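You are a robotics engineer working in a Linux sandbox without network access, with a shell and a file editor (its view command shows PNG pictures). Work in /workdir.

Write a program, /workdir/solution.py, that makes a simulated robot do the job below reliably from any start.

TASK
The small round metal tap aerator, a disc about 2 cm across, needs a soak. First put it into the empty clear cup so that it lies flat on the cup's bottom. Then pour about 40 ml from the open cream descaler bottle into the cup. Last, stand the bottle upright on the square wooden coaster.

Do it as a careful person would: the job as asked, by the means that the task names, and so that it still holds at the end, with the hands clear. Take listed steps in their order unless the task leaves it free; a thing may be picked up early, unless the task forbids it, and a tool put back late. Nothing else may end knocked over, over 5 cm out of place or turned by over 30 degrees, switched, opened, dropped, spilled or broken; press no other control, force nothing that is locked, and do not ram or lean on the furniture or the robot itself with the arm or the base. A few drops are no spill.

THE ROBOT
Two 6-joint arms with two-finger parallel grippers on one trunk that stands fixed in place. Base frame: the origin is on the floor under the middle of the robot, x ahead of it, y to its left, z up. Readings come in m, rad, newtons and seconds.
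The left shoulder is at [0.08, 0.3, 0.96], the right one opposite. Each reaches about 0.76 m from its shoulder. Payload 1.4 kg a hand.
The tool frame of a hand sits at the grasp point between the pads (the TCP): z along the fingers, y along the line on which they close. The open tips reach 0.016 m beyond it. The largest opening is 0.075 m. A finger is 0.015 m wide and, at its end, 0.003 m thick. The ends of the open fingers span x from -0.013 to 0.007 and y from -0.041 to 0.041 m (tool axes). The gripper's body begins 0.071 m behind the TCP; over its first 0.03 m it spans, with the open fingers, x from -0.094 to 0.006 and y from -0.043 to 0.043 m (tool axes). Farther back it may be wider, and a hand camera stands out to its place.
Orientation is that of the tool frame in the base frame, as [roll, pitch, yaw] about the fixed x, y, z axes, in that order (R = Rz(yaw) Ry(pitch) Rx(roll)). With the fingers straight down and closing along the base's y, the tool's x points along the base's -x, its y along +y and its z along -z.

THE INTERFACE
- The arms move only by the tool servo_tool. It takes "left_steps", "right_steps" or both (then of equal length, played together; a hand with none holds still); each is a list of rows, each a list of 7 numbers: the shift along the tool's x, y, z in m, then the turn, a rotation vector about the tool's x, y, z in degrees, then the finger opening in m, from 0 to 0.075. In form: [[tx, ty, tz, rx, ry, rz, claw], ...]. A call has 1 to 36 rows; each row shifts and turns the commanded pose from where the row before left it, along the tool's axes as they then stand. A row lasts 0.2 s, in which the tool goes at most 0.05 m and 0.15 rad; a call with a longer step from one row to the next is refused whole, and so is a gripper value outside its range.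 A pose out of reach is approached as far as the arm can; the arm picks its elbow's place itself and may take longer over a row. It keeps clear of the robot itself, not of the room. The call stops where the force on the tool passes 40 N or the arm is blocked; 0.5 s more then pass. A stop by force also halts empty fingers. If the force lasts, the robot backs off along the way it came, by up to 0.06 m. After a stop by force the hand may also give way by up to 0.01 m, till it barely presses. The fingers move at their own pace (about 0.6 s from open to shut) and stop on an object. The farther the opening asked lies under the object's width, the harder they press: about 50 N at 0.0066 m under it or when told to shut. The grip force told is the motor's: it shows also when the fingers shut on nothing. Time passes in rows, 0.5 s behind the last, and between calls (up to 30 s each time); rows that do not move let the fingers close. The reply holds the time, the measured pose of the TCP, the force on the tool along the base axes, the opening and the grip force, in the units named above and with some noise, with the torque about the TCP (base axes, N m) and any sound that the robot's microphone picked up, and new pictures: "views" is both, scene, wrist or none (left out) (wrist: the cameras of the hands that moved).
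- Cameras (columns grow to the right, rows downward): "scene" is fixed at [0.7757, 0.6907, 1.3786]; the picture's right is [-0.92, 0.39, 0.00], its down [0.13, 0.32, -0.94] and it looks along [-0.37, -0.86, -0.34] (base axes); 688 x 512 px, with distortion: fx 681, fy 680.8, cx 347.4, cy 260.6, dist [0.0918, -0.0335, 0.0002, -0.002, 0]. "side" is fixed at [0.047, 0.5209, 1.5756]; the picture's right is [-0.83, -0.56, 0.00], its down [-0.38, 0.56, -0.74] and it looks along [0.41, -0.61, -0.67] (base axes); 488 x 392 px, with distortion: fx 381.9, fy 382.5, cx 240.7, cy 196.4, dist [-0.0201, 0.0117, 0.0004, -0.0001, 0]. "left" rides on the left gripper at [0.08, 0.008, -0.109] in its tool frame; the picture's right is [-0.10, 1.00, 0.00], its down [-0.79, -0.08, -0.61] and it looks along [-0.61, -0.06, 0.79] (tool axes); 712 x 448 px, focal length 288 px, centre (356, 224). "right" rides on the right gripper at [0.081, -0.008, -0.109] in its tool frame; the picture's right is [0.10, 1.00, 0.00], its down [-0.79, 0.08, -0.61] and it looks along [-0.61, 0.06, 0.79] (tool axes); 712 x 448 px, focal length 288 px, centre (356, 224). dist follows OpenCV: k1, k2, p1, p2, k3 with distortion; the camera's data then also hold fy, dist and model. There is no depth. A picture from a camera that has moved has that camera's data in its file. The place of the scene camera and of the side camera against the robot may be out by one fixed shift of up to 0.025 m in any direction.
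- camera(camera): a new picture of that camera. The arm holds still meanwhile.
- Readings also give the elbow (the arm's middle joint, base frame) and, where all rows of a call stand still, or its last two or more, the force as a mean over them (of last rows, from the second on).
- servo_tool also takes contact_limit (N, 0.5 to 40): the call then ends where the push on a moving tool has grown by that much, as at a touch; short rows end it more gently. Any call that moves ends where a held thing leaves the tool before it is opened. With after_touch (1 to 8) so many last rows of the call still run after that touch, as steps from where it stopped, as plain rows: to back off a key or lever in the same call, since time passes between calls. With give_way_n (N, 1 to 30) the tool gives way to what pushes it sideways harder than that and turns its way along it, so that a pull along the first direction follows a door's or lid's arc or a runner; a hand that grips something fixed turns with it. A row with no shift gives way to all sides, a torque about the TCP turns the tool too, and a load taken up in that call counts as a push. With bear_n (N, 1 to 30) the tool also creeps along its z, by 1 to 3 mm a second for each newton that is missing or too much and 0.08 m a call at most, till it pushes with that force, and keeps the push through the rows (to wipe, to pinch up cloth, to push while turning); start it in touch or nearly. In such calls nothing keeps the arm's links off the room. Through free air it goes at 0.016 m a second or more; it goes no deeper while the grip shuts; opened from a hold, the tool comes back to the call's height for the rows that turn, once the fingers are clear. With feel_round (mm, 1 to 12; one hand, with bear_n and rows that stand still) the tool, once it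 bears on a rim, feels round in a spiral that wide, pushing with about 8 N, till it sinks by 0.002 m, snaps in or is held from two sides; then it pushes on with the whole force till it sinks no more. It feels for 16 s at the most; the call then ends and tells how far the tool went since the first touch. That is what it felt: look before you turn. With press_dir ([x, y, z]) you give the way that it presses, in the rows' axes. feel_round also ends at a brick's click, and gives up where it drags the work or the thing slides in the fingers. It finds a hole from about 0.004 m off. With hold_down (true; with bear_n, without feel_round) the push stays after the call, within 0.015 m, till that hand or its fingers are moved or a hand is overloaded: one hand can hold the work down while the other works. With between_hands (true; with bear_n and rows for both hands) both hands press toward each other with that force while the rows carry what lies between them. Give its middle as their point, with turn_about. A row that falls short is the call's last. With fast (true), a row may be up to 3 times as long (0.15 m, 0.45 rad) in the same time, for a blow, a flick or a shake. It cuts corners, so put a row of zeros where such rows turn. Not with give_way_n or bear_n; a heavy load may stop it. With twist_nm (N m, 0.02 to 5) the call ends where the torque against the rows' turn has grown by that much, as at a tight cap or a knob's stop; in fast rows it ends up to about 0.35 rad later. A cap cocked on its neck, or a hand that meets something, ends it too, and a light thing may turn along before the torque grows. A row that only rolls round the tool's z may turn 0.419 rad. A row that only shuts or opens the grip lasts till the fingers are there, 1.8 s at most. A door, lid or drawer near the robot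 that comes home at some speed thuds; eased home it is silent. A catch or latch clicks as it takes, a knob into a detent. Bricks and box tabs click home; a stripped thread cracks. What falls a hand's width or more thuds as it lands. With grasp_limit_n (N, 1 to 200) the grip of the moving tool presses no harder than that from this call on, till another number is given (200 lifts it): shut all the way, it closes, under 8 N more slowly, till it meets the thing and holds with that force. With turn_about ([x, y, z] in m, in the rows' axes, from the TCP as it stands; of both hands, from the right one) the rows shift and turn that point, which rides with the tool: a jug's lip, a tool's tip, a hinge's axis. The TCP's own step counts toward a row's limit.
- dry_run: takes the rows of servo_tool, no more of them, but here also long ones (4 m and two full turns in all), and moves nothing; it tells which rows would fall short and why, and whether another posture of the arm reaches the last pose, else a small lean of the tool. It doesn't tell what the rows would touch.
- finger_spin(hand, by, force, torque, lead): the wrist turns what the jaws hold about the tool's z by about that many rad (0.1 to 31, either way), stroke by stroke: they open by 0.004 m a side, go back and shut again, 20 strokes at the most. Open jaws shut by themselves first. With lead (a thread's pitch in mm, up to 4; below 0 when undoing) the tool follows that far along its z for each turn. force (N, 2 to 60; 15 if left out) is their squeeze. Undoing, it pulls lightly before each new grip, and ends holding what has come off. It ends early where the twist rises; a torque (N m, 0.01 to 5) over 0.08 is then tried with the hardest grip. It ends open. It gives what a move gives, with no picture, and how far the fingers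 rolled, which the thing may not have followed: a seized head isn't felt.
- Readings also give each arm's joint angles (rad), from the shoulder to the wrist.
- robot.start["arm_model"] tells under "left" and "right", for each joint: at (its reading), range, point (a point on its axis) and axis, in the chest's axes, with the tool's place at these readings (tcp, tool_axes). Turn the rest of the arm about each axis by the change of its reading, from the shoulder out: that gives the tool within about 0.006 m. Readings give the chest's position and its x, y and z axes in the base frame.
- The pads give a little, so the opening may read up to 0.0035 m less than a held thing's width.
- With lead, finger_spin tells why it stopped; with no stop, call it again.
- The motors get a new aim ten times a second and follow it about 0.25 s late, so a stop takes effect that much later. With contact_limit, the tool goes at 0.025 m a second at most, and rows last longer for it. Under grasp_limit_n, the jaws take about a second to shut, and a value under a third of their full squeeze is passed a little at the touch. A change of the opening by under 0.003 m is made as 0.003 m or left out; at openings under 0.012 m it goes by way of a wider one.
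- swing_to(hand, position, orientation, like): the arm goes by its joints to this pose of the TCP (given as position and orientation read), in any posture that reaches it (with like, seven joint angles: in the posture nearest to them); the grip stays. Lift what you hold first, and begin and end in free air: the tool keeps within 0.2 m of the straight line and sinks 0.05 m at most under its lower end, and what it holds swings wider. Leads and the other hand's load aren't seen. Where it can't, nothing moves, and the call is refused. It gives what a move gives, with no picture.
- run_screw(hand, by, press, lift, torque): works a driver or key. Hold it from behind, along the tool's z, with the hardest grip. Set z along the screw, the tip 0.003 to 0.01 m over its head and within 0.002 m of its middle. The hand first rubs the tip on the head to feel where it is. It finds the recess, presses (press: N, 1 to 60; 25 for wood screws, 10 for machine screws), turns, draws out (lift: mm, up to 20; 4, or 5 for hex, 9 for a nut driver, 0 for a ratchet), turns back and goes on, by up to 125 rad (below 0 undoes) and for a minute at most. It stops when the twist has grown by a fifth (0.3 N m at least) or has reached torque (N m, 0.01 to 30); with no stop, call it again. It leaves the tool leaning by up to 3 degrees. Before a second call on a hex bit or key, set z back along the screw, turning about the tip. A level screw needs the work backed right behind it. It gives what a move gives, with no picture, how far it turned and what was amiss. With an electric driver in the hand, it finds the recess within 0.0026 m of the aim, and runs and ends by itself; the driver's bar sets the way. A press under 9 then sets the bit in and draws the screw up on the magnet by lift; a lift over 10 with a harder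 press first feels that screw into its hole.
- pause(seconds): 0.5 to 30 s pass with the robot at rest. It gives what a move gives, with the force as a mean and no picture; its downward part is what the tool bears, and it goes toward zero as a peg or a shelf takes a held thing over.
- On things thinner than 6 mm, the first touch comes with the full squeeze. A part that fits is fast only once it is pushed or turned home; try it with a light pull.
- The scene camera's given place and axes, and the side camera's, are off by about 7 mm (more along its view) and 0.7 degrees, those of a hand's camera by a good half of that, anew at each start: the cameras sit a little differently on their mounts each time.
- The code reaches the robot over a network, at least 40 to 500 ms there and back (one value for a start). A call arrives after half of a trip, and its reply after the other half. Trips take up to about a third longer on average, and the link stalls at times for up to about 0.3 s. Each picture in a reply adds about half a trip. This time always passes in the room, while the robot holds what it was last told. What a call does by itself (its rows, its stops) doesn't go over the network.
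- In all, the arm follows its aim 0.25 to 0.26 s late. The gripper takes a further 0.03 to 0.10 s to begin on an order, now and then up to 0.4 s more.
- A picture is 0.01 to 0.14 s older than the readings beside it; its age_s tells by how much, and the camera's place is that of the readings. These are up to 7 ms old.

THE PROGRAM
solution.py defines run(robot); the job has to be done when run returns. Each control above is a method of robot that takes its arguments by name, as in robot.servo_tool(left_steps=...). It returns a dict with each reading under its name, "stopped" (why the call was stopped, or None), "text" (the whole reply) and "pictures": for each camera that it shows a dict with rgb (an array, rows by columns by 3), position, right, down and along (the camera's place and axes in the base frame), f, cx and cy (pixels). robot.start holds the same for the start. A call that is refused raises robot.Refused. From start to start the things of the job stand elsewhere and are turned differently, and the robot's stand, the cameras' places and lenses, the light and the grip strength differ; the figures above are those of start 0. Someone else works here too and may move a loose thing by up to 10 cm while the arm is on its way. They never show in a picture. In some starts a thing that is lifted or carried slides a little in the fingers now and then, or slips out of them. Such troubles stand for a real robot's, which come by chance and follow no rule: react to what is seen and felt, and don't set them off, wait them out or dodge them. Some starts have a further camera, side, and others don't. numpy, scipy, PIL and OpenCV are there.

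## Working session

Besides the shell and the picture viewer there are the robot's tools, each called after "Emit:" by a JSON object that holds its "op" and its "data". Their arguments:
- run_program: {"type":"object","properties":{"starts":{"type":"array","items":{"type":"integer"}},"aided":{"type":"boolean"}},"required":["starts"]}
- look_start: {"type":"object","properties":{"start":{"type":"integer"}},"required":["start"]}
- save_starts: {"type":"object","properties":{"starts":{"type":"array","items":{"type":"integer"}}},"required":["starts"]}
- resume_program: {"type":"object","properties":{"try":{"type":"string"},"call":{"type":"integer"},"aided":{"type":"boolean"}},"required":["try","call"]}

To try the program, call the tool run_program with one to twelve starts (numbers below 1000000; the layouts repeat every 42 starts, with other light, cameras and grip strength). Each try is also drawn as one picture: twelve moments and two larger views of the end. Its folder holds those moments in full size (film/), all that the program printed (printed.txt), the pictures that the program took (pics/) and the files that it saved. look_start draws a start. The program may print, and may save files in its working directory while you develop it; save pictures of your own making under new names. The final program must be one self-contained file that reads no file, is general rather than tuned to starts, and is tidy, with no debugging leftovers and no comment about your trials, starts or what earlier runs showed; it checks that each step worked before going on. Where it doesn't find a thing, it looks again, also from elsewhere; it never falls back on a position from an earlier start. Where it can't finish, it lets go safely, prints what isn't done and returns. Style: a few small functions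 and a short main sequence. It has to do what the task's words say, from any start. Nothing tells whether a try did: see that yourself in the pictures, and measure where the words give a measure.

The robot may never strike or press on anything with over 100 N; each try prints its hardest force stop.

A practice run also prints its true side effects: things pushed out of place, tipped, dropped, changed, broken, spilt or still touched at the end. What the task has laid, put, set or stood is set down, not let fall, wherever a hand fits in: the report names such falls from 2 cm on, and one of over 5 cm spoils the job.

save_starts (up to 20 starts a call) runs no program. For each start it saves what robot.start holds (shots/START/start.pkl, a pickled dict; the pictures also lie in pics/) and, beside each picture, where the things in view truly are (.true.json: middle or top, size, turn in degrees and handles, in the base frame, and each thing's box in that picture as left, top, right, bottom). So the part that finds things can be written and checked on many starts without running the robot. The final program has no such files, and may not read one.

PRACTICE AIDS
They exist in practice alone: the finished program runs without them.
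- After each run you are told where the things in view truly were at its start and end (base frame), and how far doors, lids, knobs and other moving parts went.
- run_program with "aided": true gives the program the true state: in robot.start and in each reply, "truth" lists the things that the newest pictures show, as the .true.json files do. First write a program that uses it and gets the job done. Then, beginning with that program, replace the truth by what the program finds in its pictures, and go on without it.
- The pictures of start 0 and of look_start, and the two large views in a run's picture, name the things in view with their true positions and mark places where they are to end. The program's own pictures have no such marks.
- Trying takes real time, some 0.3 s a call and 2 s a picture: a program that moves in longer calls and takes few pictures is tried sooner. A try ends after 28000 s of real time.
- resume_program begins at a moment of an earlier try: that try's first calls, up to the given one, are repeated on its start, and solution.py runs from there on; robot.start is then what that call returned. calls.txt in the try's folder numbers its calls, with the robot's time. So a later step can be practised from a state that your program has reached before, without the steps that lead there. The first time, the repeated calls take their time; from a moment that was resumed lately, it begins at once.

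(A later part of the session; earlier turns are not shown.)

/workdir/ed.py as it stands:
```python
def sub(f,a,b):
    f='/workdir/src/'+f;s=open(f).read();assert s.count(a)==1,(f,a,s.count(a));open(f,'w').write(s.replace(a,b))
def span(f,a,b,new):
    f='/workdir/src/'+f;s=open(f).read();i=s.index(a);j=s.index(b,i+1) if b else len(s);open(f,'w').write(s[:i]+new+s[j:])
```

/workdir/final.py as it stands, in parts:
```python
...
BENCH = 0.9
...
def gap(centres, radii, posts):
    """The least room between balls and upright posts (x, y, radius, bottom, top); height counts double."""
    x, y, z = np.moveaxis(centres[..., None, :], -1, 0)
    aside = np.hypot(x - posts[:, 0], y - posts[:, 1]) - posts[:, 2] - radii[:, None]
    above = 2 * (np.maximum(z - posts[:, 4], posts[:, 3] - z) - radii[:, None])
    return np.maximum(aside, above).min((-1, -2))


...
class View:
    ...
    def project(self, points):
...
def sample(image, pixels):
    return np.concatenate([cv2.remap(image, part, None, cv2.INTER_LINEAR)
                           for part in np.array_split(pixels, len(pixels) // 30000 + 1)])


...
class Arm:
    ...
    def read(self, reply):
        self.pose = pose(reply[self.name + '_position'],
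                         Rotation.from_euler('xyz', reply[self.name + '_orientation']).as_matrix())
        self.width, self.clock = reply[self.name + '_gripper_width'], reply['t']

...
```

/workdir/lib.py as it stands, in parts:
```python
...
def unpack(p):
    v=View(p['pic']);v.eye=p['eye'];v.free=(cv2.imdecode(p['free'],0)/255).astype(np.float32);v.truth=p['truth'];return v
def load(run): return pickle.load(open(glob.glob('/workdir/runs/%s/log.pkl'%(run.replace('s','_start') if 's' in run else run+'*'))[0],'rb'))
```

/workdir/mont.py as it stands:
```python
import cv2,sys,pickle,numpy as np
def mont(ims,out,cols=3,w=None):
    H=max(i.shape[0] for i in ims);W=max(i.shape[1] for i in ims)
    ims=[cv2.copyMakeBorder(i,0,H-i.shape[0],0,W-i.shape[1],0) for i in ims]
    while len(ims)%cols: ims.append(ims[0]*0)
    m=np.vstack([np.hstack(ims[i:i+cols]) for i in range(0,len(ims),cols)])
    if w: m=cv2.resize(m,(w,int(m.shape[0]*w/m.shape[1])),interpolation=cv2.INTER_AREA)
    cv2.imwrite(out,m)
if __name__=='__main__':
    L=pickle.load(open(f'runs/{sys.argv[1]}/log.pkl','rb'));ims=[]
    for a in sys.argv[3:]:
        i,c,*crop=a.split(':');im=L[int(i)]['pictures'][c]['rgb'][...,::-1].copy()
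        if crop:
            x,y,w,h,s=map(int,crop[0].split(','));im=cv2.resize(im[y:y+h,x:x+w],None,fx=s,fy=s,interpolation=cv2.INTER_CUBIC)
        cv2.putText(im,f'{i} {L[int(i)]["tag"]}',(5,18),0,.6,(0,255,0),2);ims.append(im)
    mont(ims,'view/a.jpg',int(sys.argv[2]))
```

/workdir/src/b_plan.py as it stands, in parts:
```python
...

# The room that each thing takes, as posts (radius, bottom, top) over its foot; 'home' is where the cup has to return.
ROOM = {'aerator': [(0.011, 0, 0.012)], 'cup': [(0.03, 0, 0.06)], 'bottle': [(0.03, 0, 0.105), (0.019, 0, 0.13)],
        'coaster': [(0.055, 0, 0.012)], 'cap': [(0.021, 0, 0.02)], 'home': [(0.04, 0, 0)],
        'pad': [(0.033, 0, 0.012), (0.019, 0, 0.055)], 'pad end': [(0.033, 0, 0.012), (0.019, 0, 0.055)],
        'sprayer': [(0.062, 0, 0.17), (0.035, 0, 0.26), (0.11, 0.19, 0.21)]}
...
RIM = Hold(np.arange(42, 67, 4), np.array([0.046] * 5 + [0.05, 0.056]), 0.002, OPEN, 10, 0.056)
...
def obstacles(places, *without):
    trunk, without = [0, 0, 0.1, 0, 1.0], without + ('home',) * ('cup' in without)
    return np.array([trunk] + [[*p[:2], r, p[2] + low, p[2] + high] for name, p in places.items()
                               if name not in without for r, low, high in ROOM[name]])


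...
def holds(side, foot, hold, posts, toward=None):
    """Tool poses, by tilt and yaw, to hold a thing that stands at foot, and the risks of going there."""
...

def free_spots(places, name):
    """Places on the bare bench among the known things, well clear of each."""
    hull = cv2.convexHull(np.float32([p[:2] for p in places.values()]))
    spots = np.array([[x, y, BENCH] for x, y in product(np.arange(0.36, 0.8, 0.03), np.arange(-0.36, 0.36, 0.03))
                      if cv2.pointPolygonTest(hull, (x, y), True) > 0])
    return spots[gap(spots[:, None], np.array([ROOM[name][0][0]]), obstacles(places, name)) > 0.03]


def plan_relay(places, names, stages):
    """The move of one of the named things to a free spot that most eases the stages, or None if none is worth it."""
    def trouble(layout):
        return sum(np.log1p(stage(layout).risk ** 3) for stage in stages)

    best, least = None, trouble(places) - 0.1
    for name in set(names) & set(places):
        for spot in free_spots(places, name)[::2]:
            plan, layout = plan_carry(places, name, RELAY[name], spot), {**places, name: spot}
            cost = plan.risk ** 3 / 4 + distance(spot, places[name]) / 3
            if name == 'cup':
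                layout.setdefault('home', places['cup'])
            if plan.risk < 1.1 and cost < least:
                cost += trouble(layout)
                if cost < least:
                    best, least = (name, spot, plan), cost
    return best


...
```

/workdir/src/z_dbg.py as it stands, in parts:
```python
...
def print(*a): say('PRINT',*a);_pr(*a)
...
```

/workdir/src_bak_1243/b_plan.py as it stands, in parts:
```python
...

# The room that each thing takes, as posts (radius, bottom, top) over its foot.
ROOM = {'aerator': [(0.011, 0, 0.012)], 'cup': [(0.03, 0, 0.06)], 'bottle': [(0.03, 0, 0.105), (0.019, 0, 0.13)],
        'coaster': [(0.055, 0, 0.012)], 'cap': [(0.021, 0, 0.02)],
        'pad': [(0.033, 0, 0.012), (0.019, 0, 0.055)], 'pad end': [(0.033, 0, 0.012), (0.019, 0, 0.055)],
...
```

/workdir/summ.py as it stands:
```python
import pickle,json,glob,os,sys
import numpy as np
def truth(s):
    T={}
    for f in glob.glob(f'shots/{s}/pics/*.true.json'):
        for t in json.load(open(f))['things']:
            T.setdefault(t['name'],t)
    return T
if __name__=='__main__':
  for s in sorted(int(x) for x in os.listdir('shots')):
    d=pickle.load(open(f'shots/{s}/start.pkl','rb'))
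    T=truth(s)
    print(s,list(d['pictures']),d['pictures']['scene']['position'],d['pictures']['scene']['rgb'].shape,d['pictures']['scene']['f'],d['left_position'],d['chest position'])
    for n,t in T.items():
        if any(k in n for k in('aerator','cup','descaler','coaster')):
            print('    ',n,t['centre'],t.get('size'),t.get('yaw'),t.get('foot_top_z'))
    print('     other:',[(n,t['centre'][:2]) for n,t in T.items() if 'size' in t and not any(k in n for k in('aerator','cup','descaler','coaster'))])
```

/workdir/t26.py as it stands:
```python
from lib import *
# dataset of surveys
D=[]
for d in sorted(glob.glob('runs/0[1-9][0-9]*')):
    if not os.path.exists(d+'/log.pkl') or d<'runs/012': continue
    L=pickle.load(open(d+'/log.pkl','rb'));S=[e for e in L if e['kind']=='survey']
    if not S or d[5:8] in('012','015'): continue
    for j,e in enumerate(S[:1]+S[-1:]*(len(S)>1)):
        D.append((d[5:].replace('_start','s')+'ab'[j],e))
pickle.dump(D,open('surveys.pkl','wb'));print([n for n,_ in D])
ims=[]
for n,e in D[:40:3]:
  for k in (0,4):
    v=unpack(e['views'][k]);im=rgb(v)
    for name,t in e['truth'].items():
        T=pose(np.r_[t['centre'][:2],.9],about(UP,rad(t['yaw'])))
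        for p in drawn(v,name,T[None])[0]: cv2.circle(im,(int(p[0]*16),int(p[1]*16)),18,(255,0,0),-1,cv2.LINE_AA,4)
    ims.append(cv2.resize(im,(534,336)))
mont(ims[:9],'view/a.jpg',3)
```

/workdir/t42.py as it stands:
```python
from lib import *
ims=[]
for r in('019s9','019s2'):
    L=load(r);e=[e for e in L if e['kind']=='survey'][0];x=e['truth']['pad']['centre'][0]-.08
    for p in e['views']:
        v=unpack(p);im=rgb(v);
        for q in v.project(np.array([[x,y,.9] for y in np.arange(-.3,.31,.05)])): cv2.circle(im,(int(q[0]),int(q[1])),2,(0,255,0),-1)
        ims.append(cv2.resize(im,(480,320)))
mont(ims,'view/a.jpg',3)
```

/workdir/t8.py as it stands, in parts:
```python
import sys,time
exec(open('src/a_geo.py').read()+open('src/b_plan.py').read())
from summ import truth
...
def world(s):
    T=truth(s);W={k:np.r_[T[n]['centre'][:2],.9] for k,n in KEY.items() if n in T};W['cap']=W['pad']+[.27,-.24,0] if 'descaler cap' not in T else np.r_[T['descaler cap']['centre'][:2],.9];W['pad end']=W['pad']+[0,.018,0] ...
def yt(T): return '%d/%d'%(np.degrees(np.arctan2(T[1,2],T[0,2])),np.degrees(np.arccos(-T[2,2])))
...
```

View /workdir/view/a.jpg

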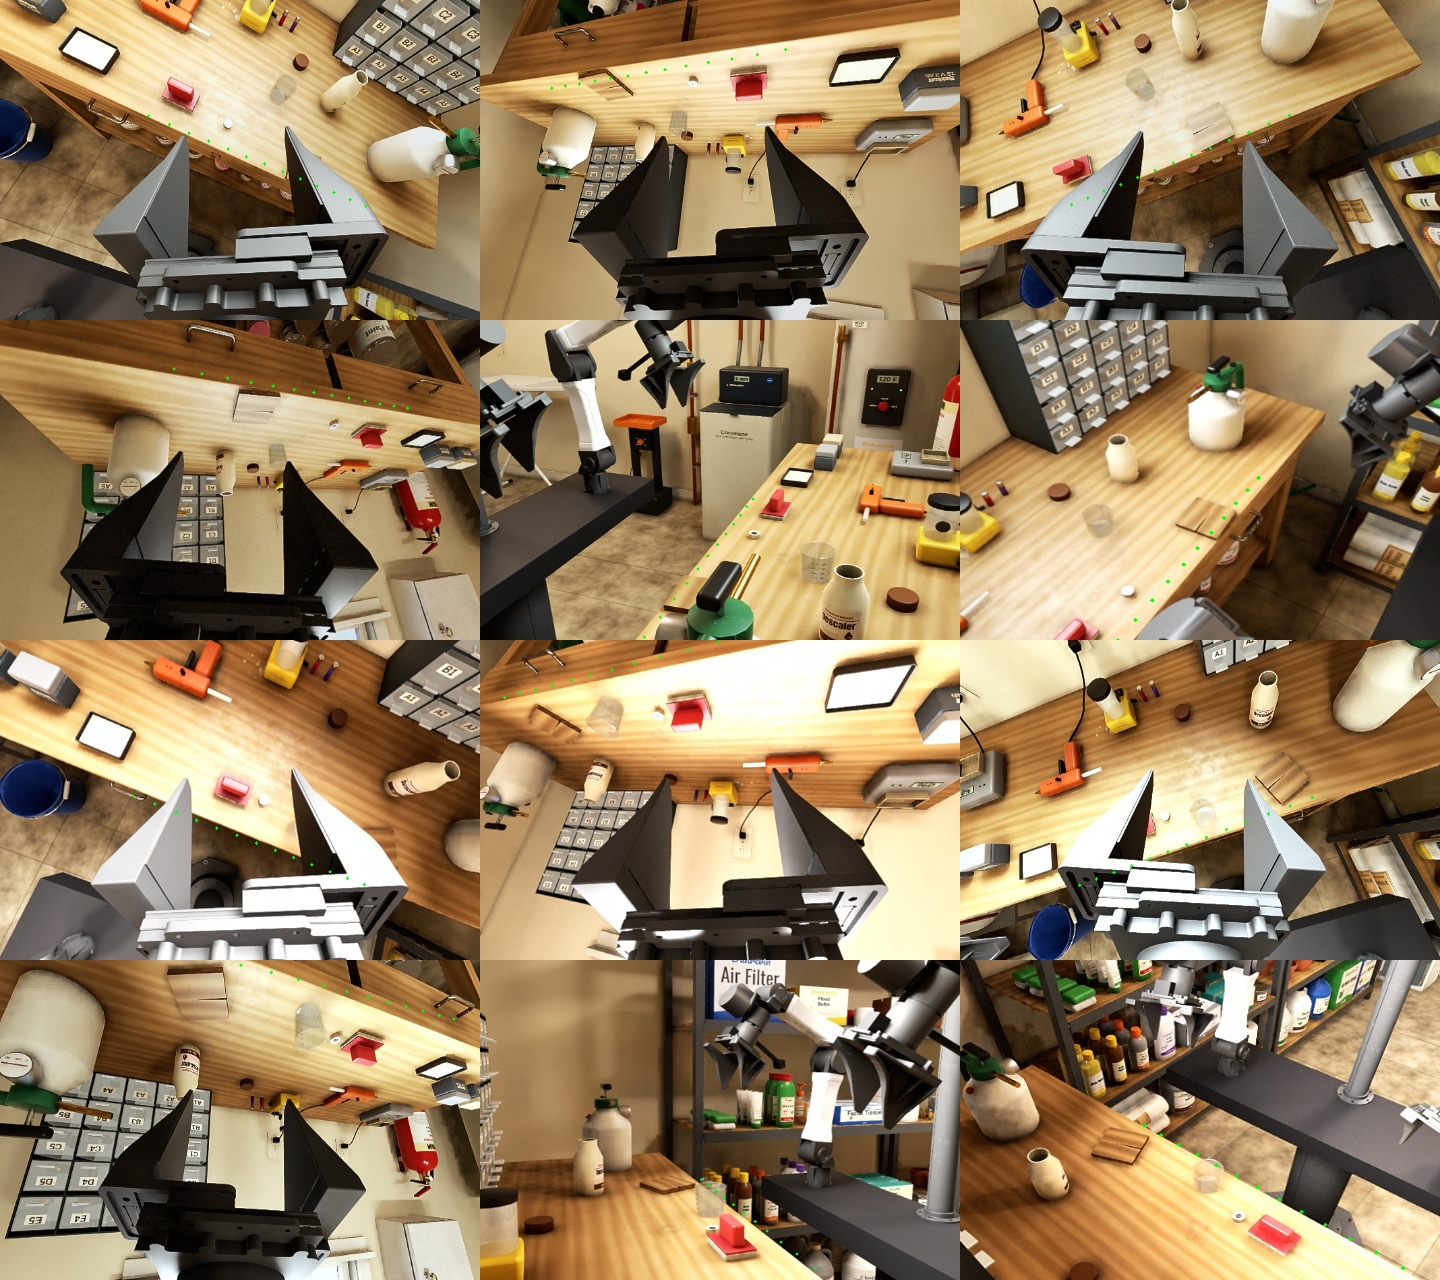

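```bash
cd /workdir && python3 t26.py | cut -c1-200; cat > t43.py <<'E'
from lib import *
def front_edge(views):
    """How far ahead the bench begins: its light top ends there in a straight line."""
    x, slant = np.array(list(product(np.arange(0.28, 0.66, 0.002), np.arange(-0.08, 0.09, 0.01)))).T
    y = np.linspace(-0.3, 0.3, 61)
    lines = np.stack(np.broadcast_arrays(x[:, None] + slant[:, None] * y, y, BENCH), -1)
    found = []
    for view in views:
        near, far = (view.project(lines + [shift, 0, 0]) for shift in (-0.006, 0.006))
        step = sample(view.light[..., 1], far) - sample(view.light[..., 1], near)
        score = (np.tanh(step / 0.4) * sample(view.free, near) * sample(view.free, far)).mean(1)
        found.append((x[score.argmax()],score.max()))
    return np.array(found)
D=pickle.load(open('surveys.pkl','rb'))
for n,e in D:
    V=[unpack(p) for p in e['views']];t=e['truth'];f=front_edge(V);d=(t['pad']['centre'][0]-f[:,0])*1e3
    print(n,d.round(),f[:,1].round(1),np.median(d).round())
E
python3 t43.py
```

```text
['013s1a', '013s13a', '013s2a', '013s3a', '013s4a', '014s16a', '014s16b', '014s2a', '014s2b', '014s4a', '014s4b', '014s5a', '014s8a', '014s8b', '019s0a', '019s10a', '019s10b', '019s11a', '019s12a', '0
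013s1a [82. 56. 84. 58. 98. 70.] [0.6 0.8 0.5 0.8 0.6 0.8] 76.0
013s13a [84. 52. 78. 76. 60. 62.] [0.5 0.8 0.5 0.7 0.6 0.8] 69.0
013s2a [68. 64. 80. 70. 70. 76.] [0.5 0.9 0.5 0.7 0.7 0.8] 70.0
013s3a [90. 32. 84. 48. 90. 86.] [0.5 0.9 0.5 0.9 0.6 0.5] 85.0
013s4a [72. 90. 74. 82. 96. 76.] [0.5 0.7 0.5 0.7 0.9 0.8] 79.0
014s16a [86. 76. 80. 84. 76. 76.] [0.5 0.8 0.5 0.8 0.7 0.7] 78.0
014s16b [80. 86. 78. 78. 74. 74.] [0.5 0.8 0.6 0.8 0.7 0.7] 78.0
014s2a [68. 64. 80. 70. 70. 76.] [0.5 0.9 0.5 0.7 0.7 0.8] 70.0
014s2b [65. 57. 83. 75. 69. 75.] [0.5 0.8 0.5 0.7 0.8 0.9] 72.0
014s4a [68. 90. 72. 82. 96. 76.] [0.5 0.7 0.5 0.7 0.9 0.8] 79.0
014s4b [72. 82. 76. 84. 96. 76.] [0.5 0.7 0.4 0.7 0.9 0.8] 79.0
014s5a [82. 88. 78. 48. 70. 84.] [0.6 1.  0.5 1.  0.8 1. ] 80.0
014s8a [ 84.  70.  58.  24. 100. 100.] [0.5 0.9 0.5 0.9 0.7 0.5] 77.0
014s8b [ 80.  68.  52.  20. 100. 100.] [0.6 0.9 0.6 0.9 0.7 0.5] 74.0
019s0a [78. 76. 66. 68. 92. 82.] [0.3 0.4 0.3 0.5 0.8 0.5] 77.0
019s10a [ 76.  62.  70.  48. 104.  90.] [0.6 0.8 0.5 0.8 0.6 0.4] 73.0
019s10b [ 78.  58.  70.  50. 290.  90.] [0.6 0.8 0.5 0.8 0.5 0.5] 74.0
019s11a [-236. -216. -200. -224.   74.   60.] [0.4 0.4 0.3 0.4 0.8 0.7] -208.0
019s12a [82. 64. 92. 86. 64. 74.] [0.5 1.  0.5 1.  0.9 0.7] 78.0
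019s12b [84. 66. 94. 94. 64. 78. 64. 94. 70. 86.] [0.5 1.  0.5 0.9 0.9 0.6 1.  0.9 0.7 0.7] 81.0
019s2a [74. 64. 80. 70. 70. 76.] [0.5 0.8 0.5 0.7 0.7 0.8] 72.0
019s2b [68. 58. 84. 76. 70. 78. 64. 80. 68. 84.] [0.5 0.8 0.4 0.7 0.7 0.8 0.9 0.8 0.4 0.5] 73.0
019s6a [ 82.  90.  78. 118.  74.  66.] [0.5 0.5 0.5 0.3 0.6 0.6] 80.0
019s6b [ 84.  84.  78. 116.  74.  66.] [0.5 0.4 0.5 0.3 0.6 0.6] 81.0
019s7a [53. 17. 39. 35. 19. 83.] [0.5 0.8 0.5 0.9 0.8 0.5] 37.0
019s9a [ 98. 106.  78.  72.  88.  98.] [0.6 0.8 0.5 0.8 0.6 0.6] 93.0
019s9b [ 92. 108.  78.  70.  88.  98.] [0.6 0.8 0.6 0.8 0.6 0.6] 90.0
020s12a [82. 68. 90. 86.] [0.5 1.  0.5 0.9] 84.0
020s12b [82. 68. 90. 86. 68. 94. 70. 86.] [0.5 1.  0.5 0.9 0.9 0.9 0.7 0.7] 84.0
028s0a [78. 74. 66. 68. 92. 82.] [0.3 0.4 0.3 0.5 0.8 0.5] 76.0Traceback (most recent call last):
  File "/workdir/t26.py", line 17, in <module>
    for p in drawn(v,name,T[None])[0]: cv2.circle(im,(int(p[0]*16),int(p[1]*16)),18,(255,0,0),-1,cv2.LINE_AA,4)
             ~~~~~^^^^^^^^^^^^^^^^
  File "<string>", line 451, in drawn
  File "<string>", line 438, in outline
KeyError: 'pad'
```

```bash
cd /workdir && sed -i "s/('019s9','019s2')/('019s7',)/" t42.py && python3 t42.py; python3 -c "
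from summ import truth
for s in (7,14,17,20,22,24,26,27,31,9,2): T=truth(s);print(s,T['paint pad']['centre'],T['paint pad']['yaw'],T['pressure sprayer']['centre'],T['right tool drawer']['handles'],T['right tool drawer']['axis'])"
```

```text
7 [0.481, 0.27, 0.927] -90.0 [0.581, -0.351, 1.006] [[0.438, -0.23, 0.782]] [-1.0, 0.0, 0.0]
14 [0.475, 0.27, 0.927] -90.0 [0.575, -0.351, 1.006] [[0.438, -0.23, 0.782]] [-1.0, 0.0, 0.0]
17 [0.613, 0.27, 0.927] -90.0 [0.713, -0.351, 1.006] [[0.488, -0.23, 0.782]] [-1.0, 0.0, 0.0]
20 [0.523, 0.32, 0.927] -90.0 [0.623, -0.301, 1.006] [[0.488, -0.18, 0.782]] [-1.0, 0.0, 0.0]
22 [0.498, 0.27, 0.927] -90.0 [0.598, -0.351, 1.006] [[0.438, -0.23, 0.782]] [-1.0, 0.0, 0.0]
24 [0.588, 0.27, 0.927] -90.0 [0.688, -0.351, 1.006] [[0.438, -0.23, 0.782]] [-1.0, 0.0, 0.0]
26 [0.48, 0.27, 0.927] -90.0 [0.58, -0.351, 1.006] [[0.438, -0.23, 0.782]] [-1.0, 0.0, 0.0]
27 [0.471, 0.27, 0.927] -90.0 [0.571, -0.351, 1.006] [[0.438, -0.23, 0.782]] [-1.0, 0.0, 0.0]
31 [0.552, 0.27, 0.927] -90.0 [0.652, -0.351, 1.006] [[0.388, -0.23, 0.782]] [-1.0, 0.0, 0.0]
9 [0.58, 0.238, 0.927] -90.0 [0.68, -0.383, 1.006] [[0.488, -0.23, 0.782]] [-1.0, 0.0, 0.0]
2 [0.48, 0.111, 0.927] -90.0 [0.58, -0.51, 1.006] [[0.388, -0.28, 0.782]] [-1.0, 0.0, 0.0]
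```

View /workdir/view/a.jpg

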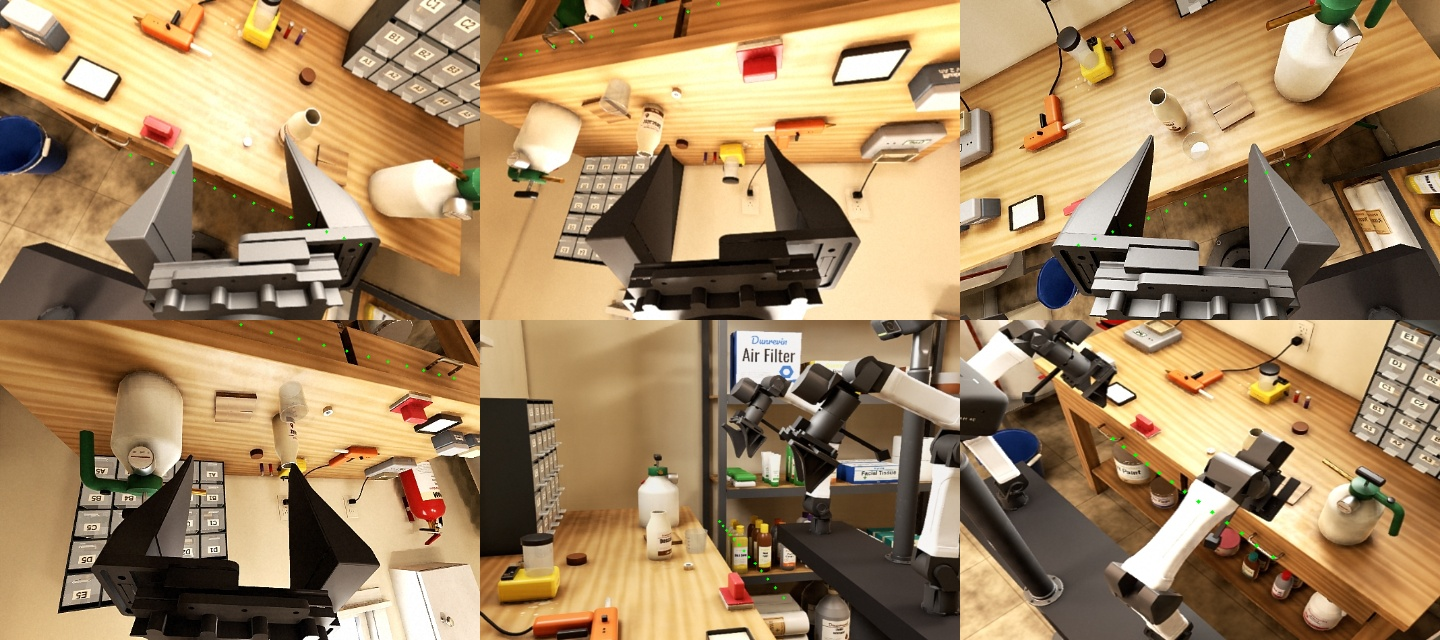

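```bash
cd /workdir && python3 - <<'E'
from ed import *
sub('b_plan.py',"""# The room that each thing takes, as posts (radius, bottom, top) over its foot; 'home' is where the cup has to return.
""","""# The room that each thing takes, as posts (radius, bottom, top) over its foot.
# 'home' is where the cup has to return to, and 'edge' is a point of the bench's front edge.
""")
sub('b_plan.py',"'home': [(0.04, 0, 0)],","'home': [(0.04, 0, 0)], 'edge': [],")
span('b_plan.py','def free_spots','def plan_relay','''def free_spots(places, name):
    """Places on the bare bench among and before the known things, well clear of each and of the edge."""
    hull = cv2.convexHull(np.float32([[x, p[1]] for p in places.values() for x in (p[0], 0)]))
    rows = np.arange(max(places['edge'][0] + 0.055, 0.36), 0.8, 0.03)
    spots = np.array([[x, y, BENCH] for x, y in product(rows, np.arange(-0.36, 0.36, 0.03))
                      if cv2.pointPolygonTest(hull, (x, y), True) > 0])
    return spots[gap(spots[:, None], np.array([ROOM[name][0][0]]), obstacles(places, name)) > 0.03]


''')
sub('b_plan.py','free_spots(places, name)[::2]','free_spots(places, name)')
s=open('t8.py').read()
s=s.replace("W['pad']=W['pad']-[0,.018,0];return W","W['pad']=W['pad']-[0,.018,0];W['edge']=np.array([[t for k,t in T.items() if 'tool drawer' in k][0]['handles'][0][0]+.012+float(__import__('os').environ.get('DE',0)),0,.9]);return W")
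open('t8.py','w').write(s)
E
export OMP_NUM_THREADS=1; (python3 t8.py $(seq 0 2 31) > /tmp/a.txt 2>&1 & python3 t8.py $(seq 1 2 31) > /tmp/b.txt 2>&1; wait); sort -n /tmp/a.txt /tmp/b.txt | sed 's/ pour .* coa/ coa/'
```

```text
                                                                                                                                                                                                                                                                              ~~~~~~~~~~~~~~~~~~~~~~~~~~~~~~~~~~~~~~~~~~~~~~^^^
                                                                                                                                                                                                                                                                              ~~~~~~~~~~~~~~~~~~~~~~~~~~~~~~~~~~~~~~~~~~~~~~^^^
                                      ~~~~~^^^
                                      ~~~~~^^^
    T=truth(s);W={k:np.r_[T[n]['centre'][:2],.9] for k,n in KEY.items() if n in T};W['cap']=W['pad']+[.27,-.24,0] if 'descaler cap' not in T else np.r_[T['descaler cap']['centre'][:2],.9];W['pad end']=W['pad']+[0,.018,0];W['pad']=W['pad']-[0,.018,0];W['edge']=np.array([[t for k,t in T.items() if 'tool drawer' in k][0]['handles'][0][0]+.012+float(__import__('os').environ.get('DE',0)),0,.9]);return W
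    T=truth(s);W={k:np.r_[T[n]['centre'][:2],.9] for k,n in KEY.items() if n in T};W['cap']=W['pad']+[.27,-.24,0] if 'descaler cap' not in T else np.r_[T['descaler cap']['centre'][:2],.9];W['pad end']=W['pad']+[0,.018,0];W['pad']=W['pad']-[0,.018,0];W['edge']=np.array([[t for k,t in T.items() if 'tool drawer' in k][0]['handles'][0][0]+.012+float(__import__('os').environ.get('DE',0)),0,.9]);return W
    t0=time.time();print('%2d'%s+play(world(s)),'%.0fs'%(time.time()-t0),flush=True)
    t0=time.time();print('%2d'%s+play(world(s)),'%.0fs'%(time.time()-t0),flush=True)
  File "/workdir/t8.py", line 30, in <module>
  File "/workdir/t8.py", line 30, in <module>
  File "/workdir/t8.py", line 6, in world
  File "/workdir/t8.py", line 6, in world
 0 [1.69: cup L 74 mm 0.01] INS L 0.00 -41/29 -22/32 RET R 0.00 34/58 0 POU R 0.26 -16/66 coa 0.04 13s
IndexError: list index out of range
IndexError: list index out of range
Traceback (most recent call last):
Traceback (most recent call last):
11 INS L 0.02 5/25 -39/27 POU L 0.24 -49/66 coa 0.00 1s
13 INS R 0.00 40/20 24/22 POU R 0.24 -6/66 coa 0.00 1s
15 [2.35: cup L 182 mm 0.13] INS L 0.17 -61/29 -29/32 RET L 0.02 1/54 0 [1.11: bottle R 79 mm 0.00] POU L 0.24 -29/66 coa 0.19 18s
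17 [1.36: aerator L 158 mm 0.66] INS L 0.07 -6/30 -18/32 POU R 0.40 30/70 coa 0.00 11s
19 [3.34: cup L 171 mm 0.21] INS L 0.63 0/35 -16/32 RET L 0.00 -12/58 20 POU L 0.71 -26/66 coa 1.46 18s
21 [4.78: aerator L 155 mm 0.78] INS R 4.30 36/40 19/32 POU R 0.88 17/78 coa 0.01 27s
```

```bash
cd /workdir && python3 - <<'E'
s=open('t8.py').read()
s=s.replace("[t for k,t in T.items() if 'tool drawer' in k][0]['handles'][0][0]+.012","([t['handles'][0][0]+.012 for k,t in T.items() if 'tool drawer' in k]+[min(p[0] for p in W.values())-.05])[0]")
open('t8.py','w').write(s)
E
export OMP_NUM_THREADS=1; (python3 t8.py $(seq 4 2 20) > /tmp/a.txt 2>&1 & python3 t8.py $(seq 22 31) > /tmp/b.txt 2>&1; wait); sort -n /tmp/a.txt /tmp/b.txt | sed 's/ pour .* coa/ coa/'; python3 - <<'E'
from t8 import *
np.set_printoptions(suppress=True,precision=2,linewidth=200)
W=world(21);print(W)
for side in(1,-1): print(holds(side,W['cup'],RIM,obstacles(W,'cup'))[1]); print(holds(side,W['cup'],RIM,obstacles(W,'cup','bottle','aerator'))[1].min(1))
E
```

```text
 4 INS L 0.70 -8/37 -24/32 POU R 0.62 20/74 coa 0.00 1s
 6 [2.42: cup R 150 mm 0.01] INS L 0.45 7/27 -30/29 RET R 0.01 14/54 0 POU R 0.60 -38/62 coa 0.00 17s
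 8 [3.13: cup L 142 mm 0.13] INS L 0.05 19/27 -16/29 RET L 0.00 -14/58 20 [0.97: bottle R 77 mm 0.00] POU L 0.25 -49/66 coa 0.00 22s
10 [1.78: cup R 81 mm 0.00] INS R 0.68 37/37 22/32 RET L 0.00 -34/54 0 [0.91: bottle L 164 mm 0.00] POU R 0.24 6/66 coa 0.00 14s
12 [1.44: aerator L 197 mm 0.74] INS R 0.50 8/35 29/32 POU R 0.56 20/62 coa 0.00 15s
14 INS L 0.72 -16/27 -21/25 POU L 0.26 -11/66 coa 0.00 1s
16 [3.97: cup L 194 mm 0.55] [0.90: aerator L 231 mm 0.98] INS R 0.13 55/29 33/32 RET L 0.41 -5/62 19 POU L 0.73 -36/78 coa 0.00 29s
18 [1.15: cup L 46 mm 0.22] INS L 0.22 -20/29 -12/32 RET L 0.12 33/58 0 POU L 0.24 -28/66 coa 0.00 18s
20 [1.86: cup L 49 mm 0.57] [1.39: bottle L 55 mm 0.00] [0.97: aerator L 107 mm 0.59] INS L 0.57 20/29 -9/32 RET L 0.00 -10/45 0 POU L 0.38 -28/70 coa 0.57 16s
22 [1.10: cup L 77 mm 0.00] INS L 0.39 -24/25 -20/27 RET L 0.00 -21/42 0 POU R 0.33 17/70 coa 0.01 16s
23 [0.95: cup L 55 mm 0.00] INS L 0.61 -24/37 -32/32 RET L 0.00 -29/42 0 POU R 0.56 16/62 coa 0.00 9s
24 [1.79: aerator L 138 mm 1.07] INS L 0.16 -8/29 -28/32 [1.01: bottle R 88 mm 0.10] POU R 0.25 -1/66 coa 0.00 20s
25 [1.59: bottle R 91 mm 0.83] [1.59: cup L 44 mm 0.00] [1.23: aerator L 52 mm 0.86] INS L 0.68 -21/37 -25/32 RET L 0.00 -26/45 0 POU R 0.24 2/66 coa 0.00 40s
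26 INS L 0.42 -4/35 -30/32 POU R 0.45 21/70 coa 0.00 1s
27 INS L 0.53 -9/25 -19/32 POU L 0.24 -35/66 coa 0.00 1s
28 [2.50: cup L 98 mm 0.00] INS L 0.65 -46/35 -25/32 RET L 0.00 -23/54 0 POU R 0.67 9/74 coa 0.00 11s
29 [1.65: cup R 61 mm 0.00] INS R 0.15 20/30 19/32 RET R 0.00 19/45 0 POU R 0.25 -39/66 coa 0.00 13s
30 [2.24: cup L 158 mm 0.07] [0.97: aerator L 74 mm 1.02] INS L 0.10 3/29 -32/32 RET L 0.07 -31/58 0 POU R 0.24 15/66 coa 0.00 38s
31 [3.03: cup L 114 mm 0.00] [1.35: aerator L 223 mm 0.57] INS L 0.15 -15/29 -19/32 RET L 0.00 -20/54 20 [0.86: bottle R 96 mm 0.00] POU L 0.45 -30/70 coa 0.64 52s
{'aerator': array([0.68, 0.15, 0.9 ]), 'cup': array([ 0.73, -0.06,  0.9 ]), 'bottle': array([ 0.62, -0.12,  0.9 ]), 'coaster': array([ 0.69, -0.26,  0.9 ]), 'pad': array([0.58, 0.15, 0.9 ]), 'sprayer': array([ 0.68, -0.46,  0.9 ]), 'cap': array([ 0.85, -0.08,  0.9 ]), 'pad end': array([0.58, 0.18, 0.9 ]), 'edge': array([0.5, 0. , 0.9])}
[[6.48 5.92 5.51 5.17 4.88 4.66 4.5  4.4  4.37 4.4  4.5  4.66 4.88 5.17 5.51 5.92 6.48]
 [6.21 5.63 5.18 4.79 4.47 4.23 4.05 3.95 3.91 3.95 4.05 4.23 4.47 4.79 5.18 5.63 6.21]
 [5.93 5.33 4.84 4.42 4.08 3.81 3.62 3.51 3.47 3.51 3.62 3.81 4.08 4.42 4.84 5.33 5.93]
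 [5.66 5.03 4.5  4.05 3.69 3.4  3.2  3.08 3.04 3.08 3.2  3.4  3.69 4.05 4.5  5.03 5.66]
 [5.41 4.74 4.17 3.69 3.31 3.01 2.8  2.67 2.63 2.67 2.8  3.01 3.31 3.69 4.17 4.74 5.41]
 [5.17 4.46 3.87 3.37 2.98 2.67 2.45 2.31 2.27 2.31 2.45 2.67 2.98 3.37 3.87 4.46 5.17]
 [4.94 4.2  3.58 3.08 2.67 2.36 2.13 1.99 1.94 1.99 2.13 2.36 2.67 3.08 3.58 4.2  4.94]]
[4.37 3.91 3.47 3.04 2.63 2.27 1.94]
[[5.25 4.64 4.23 3.88 3.59 3.36 3.2  3.1  3.07 3.1  3.2  3.36 3.59 3.88 4.23 4.64 5.25]
 [4.98 4.34 3.89 3.5  3.18 2.93 2.76 2.65 2.61 2.65 2.76 2.93 3.18 3.5  3.89 4.34 4.98]
 [4.71 4.05 3.55 3.13 2.78 2.51 2.32 2.21 2.17 2.21 2.32 2.51 2.78 3.13 3.55 4.05 4.71]
 [4.44 3.75 3.21 2.76 2.39 2.1  1.9  1.77 1.73 1.92 1.9  2.1  2.39 2.76 3.21 3.75 4.44]
 [4.17 3.45 2.88 2.4  2.01 1.71 1.95 1.73 1.75 1.87 1.83 1.77 2.01 2.4  2.88 3.45 4.17]
 [3.94 3.18 2.57 2.07 1.67 1.68 1.94 1.76 1.84 2.03 2.02 1.82 1.76 2.07 2.57 3.18 3.94]
 [3.7  2.92 2.29 1.78 1.56 1.72 1.8  1.84 1.95 2.2  2.19 1.95 1.81 1.79 2.29 2.92 3.7 ]]
[3.07 2.61 2.17 1.73 1.32 0.95 0.62]
```

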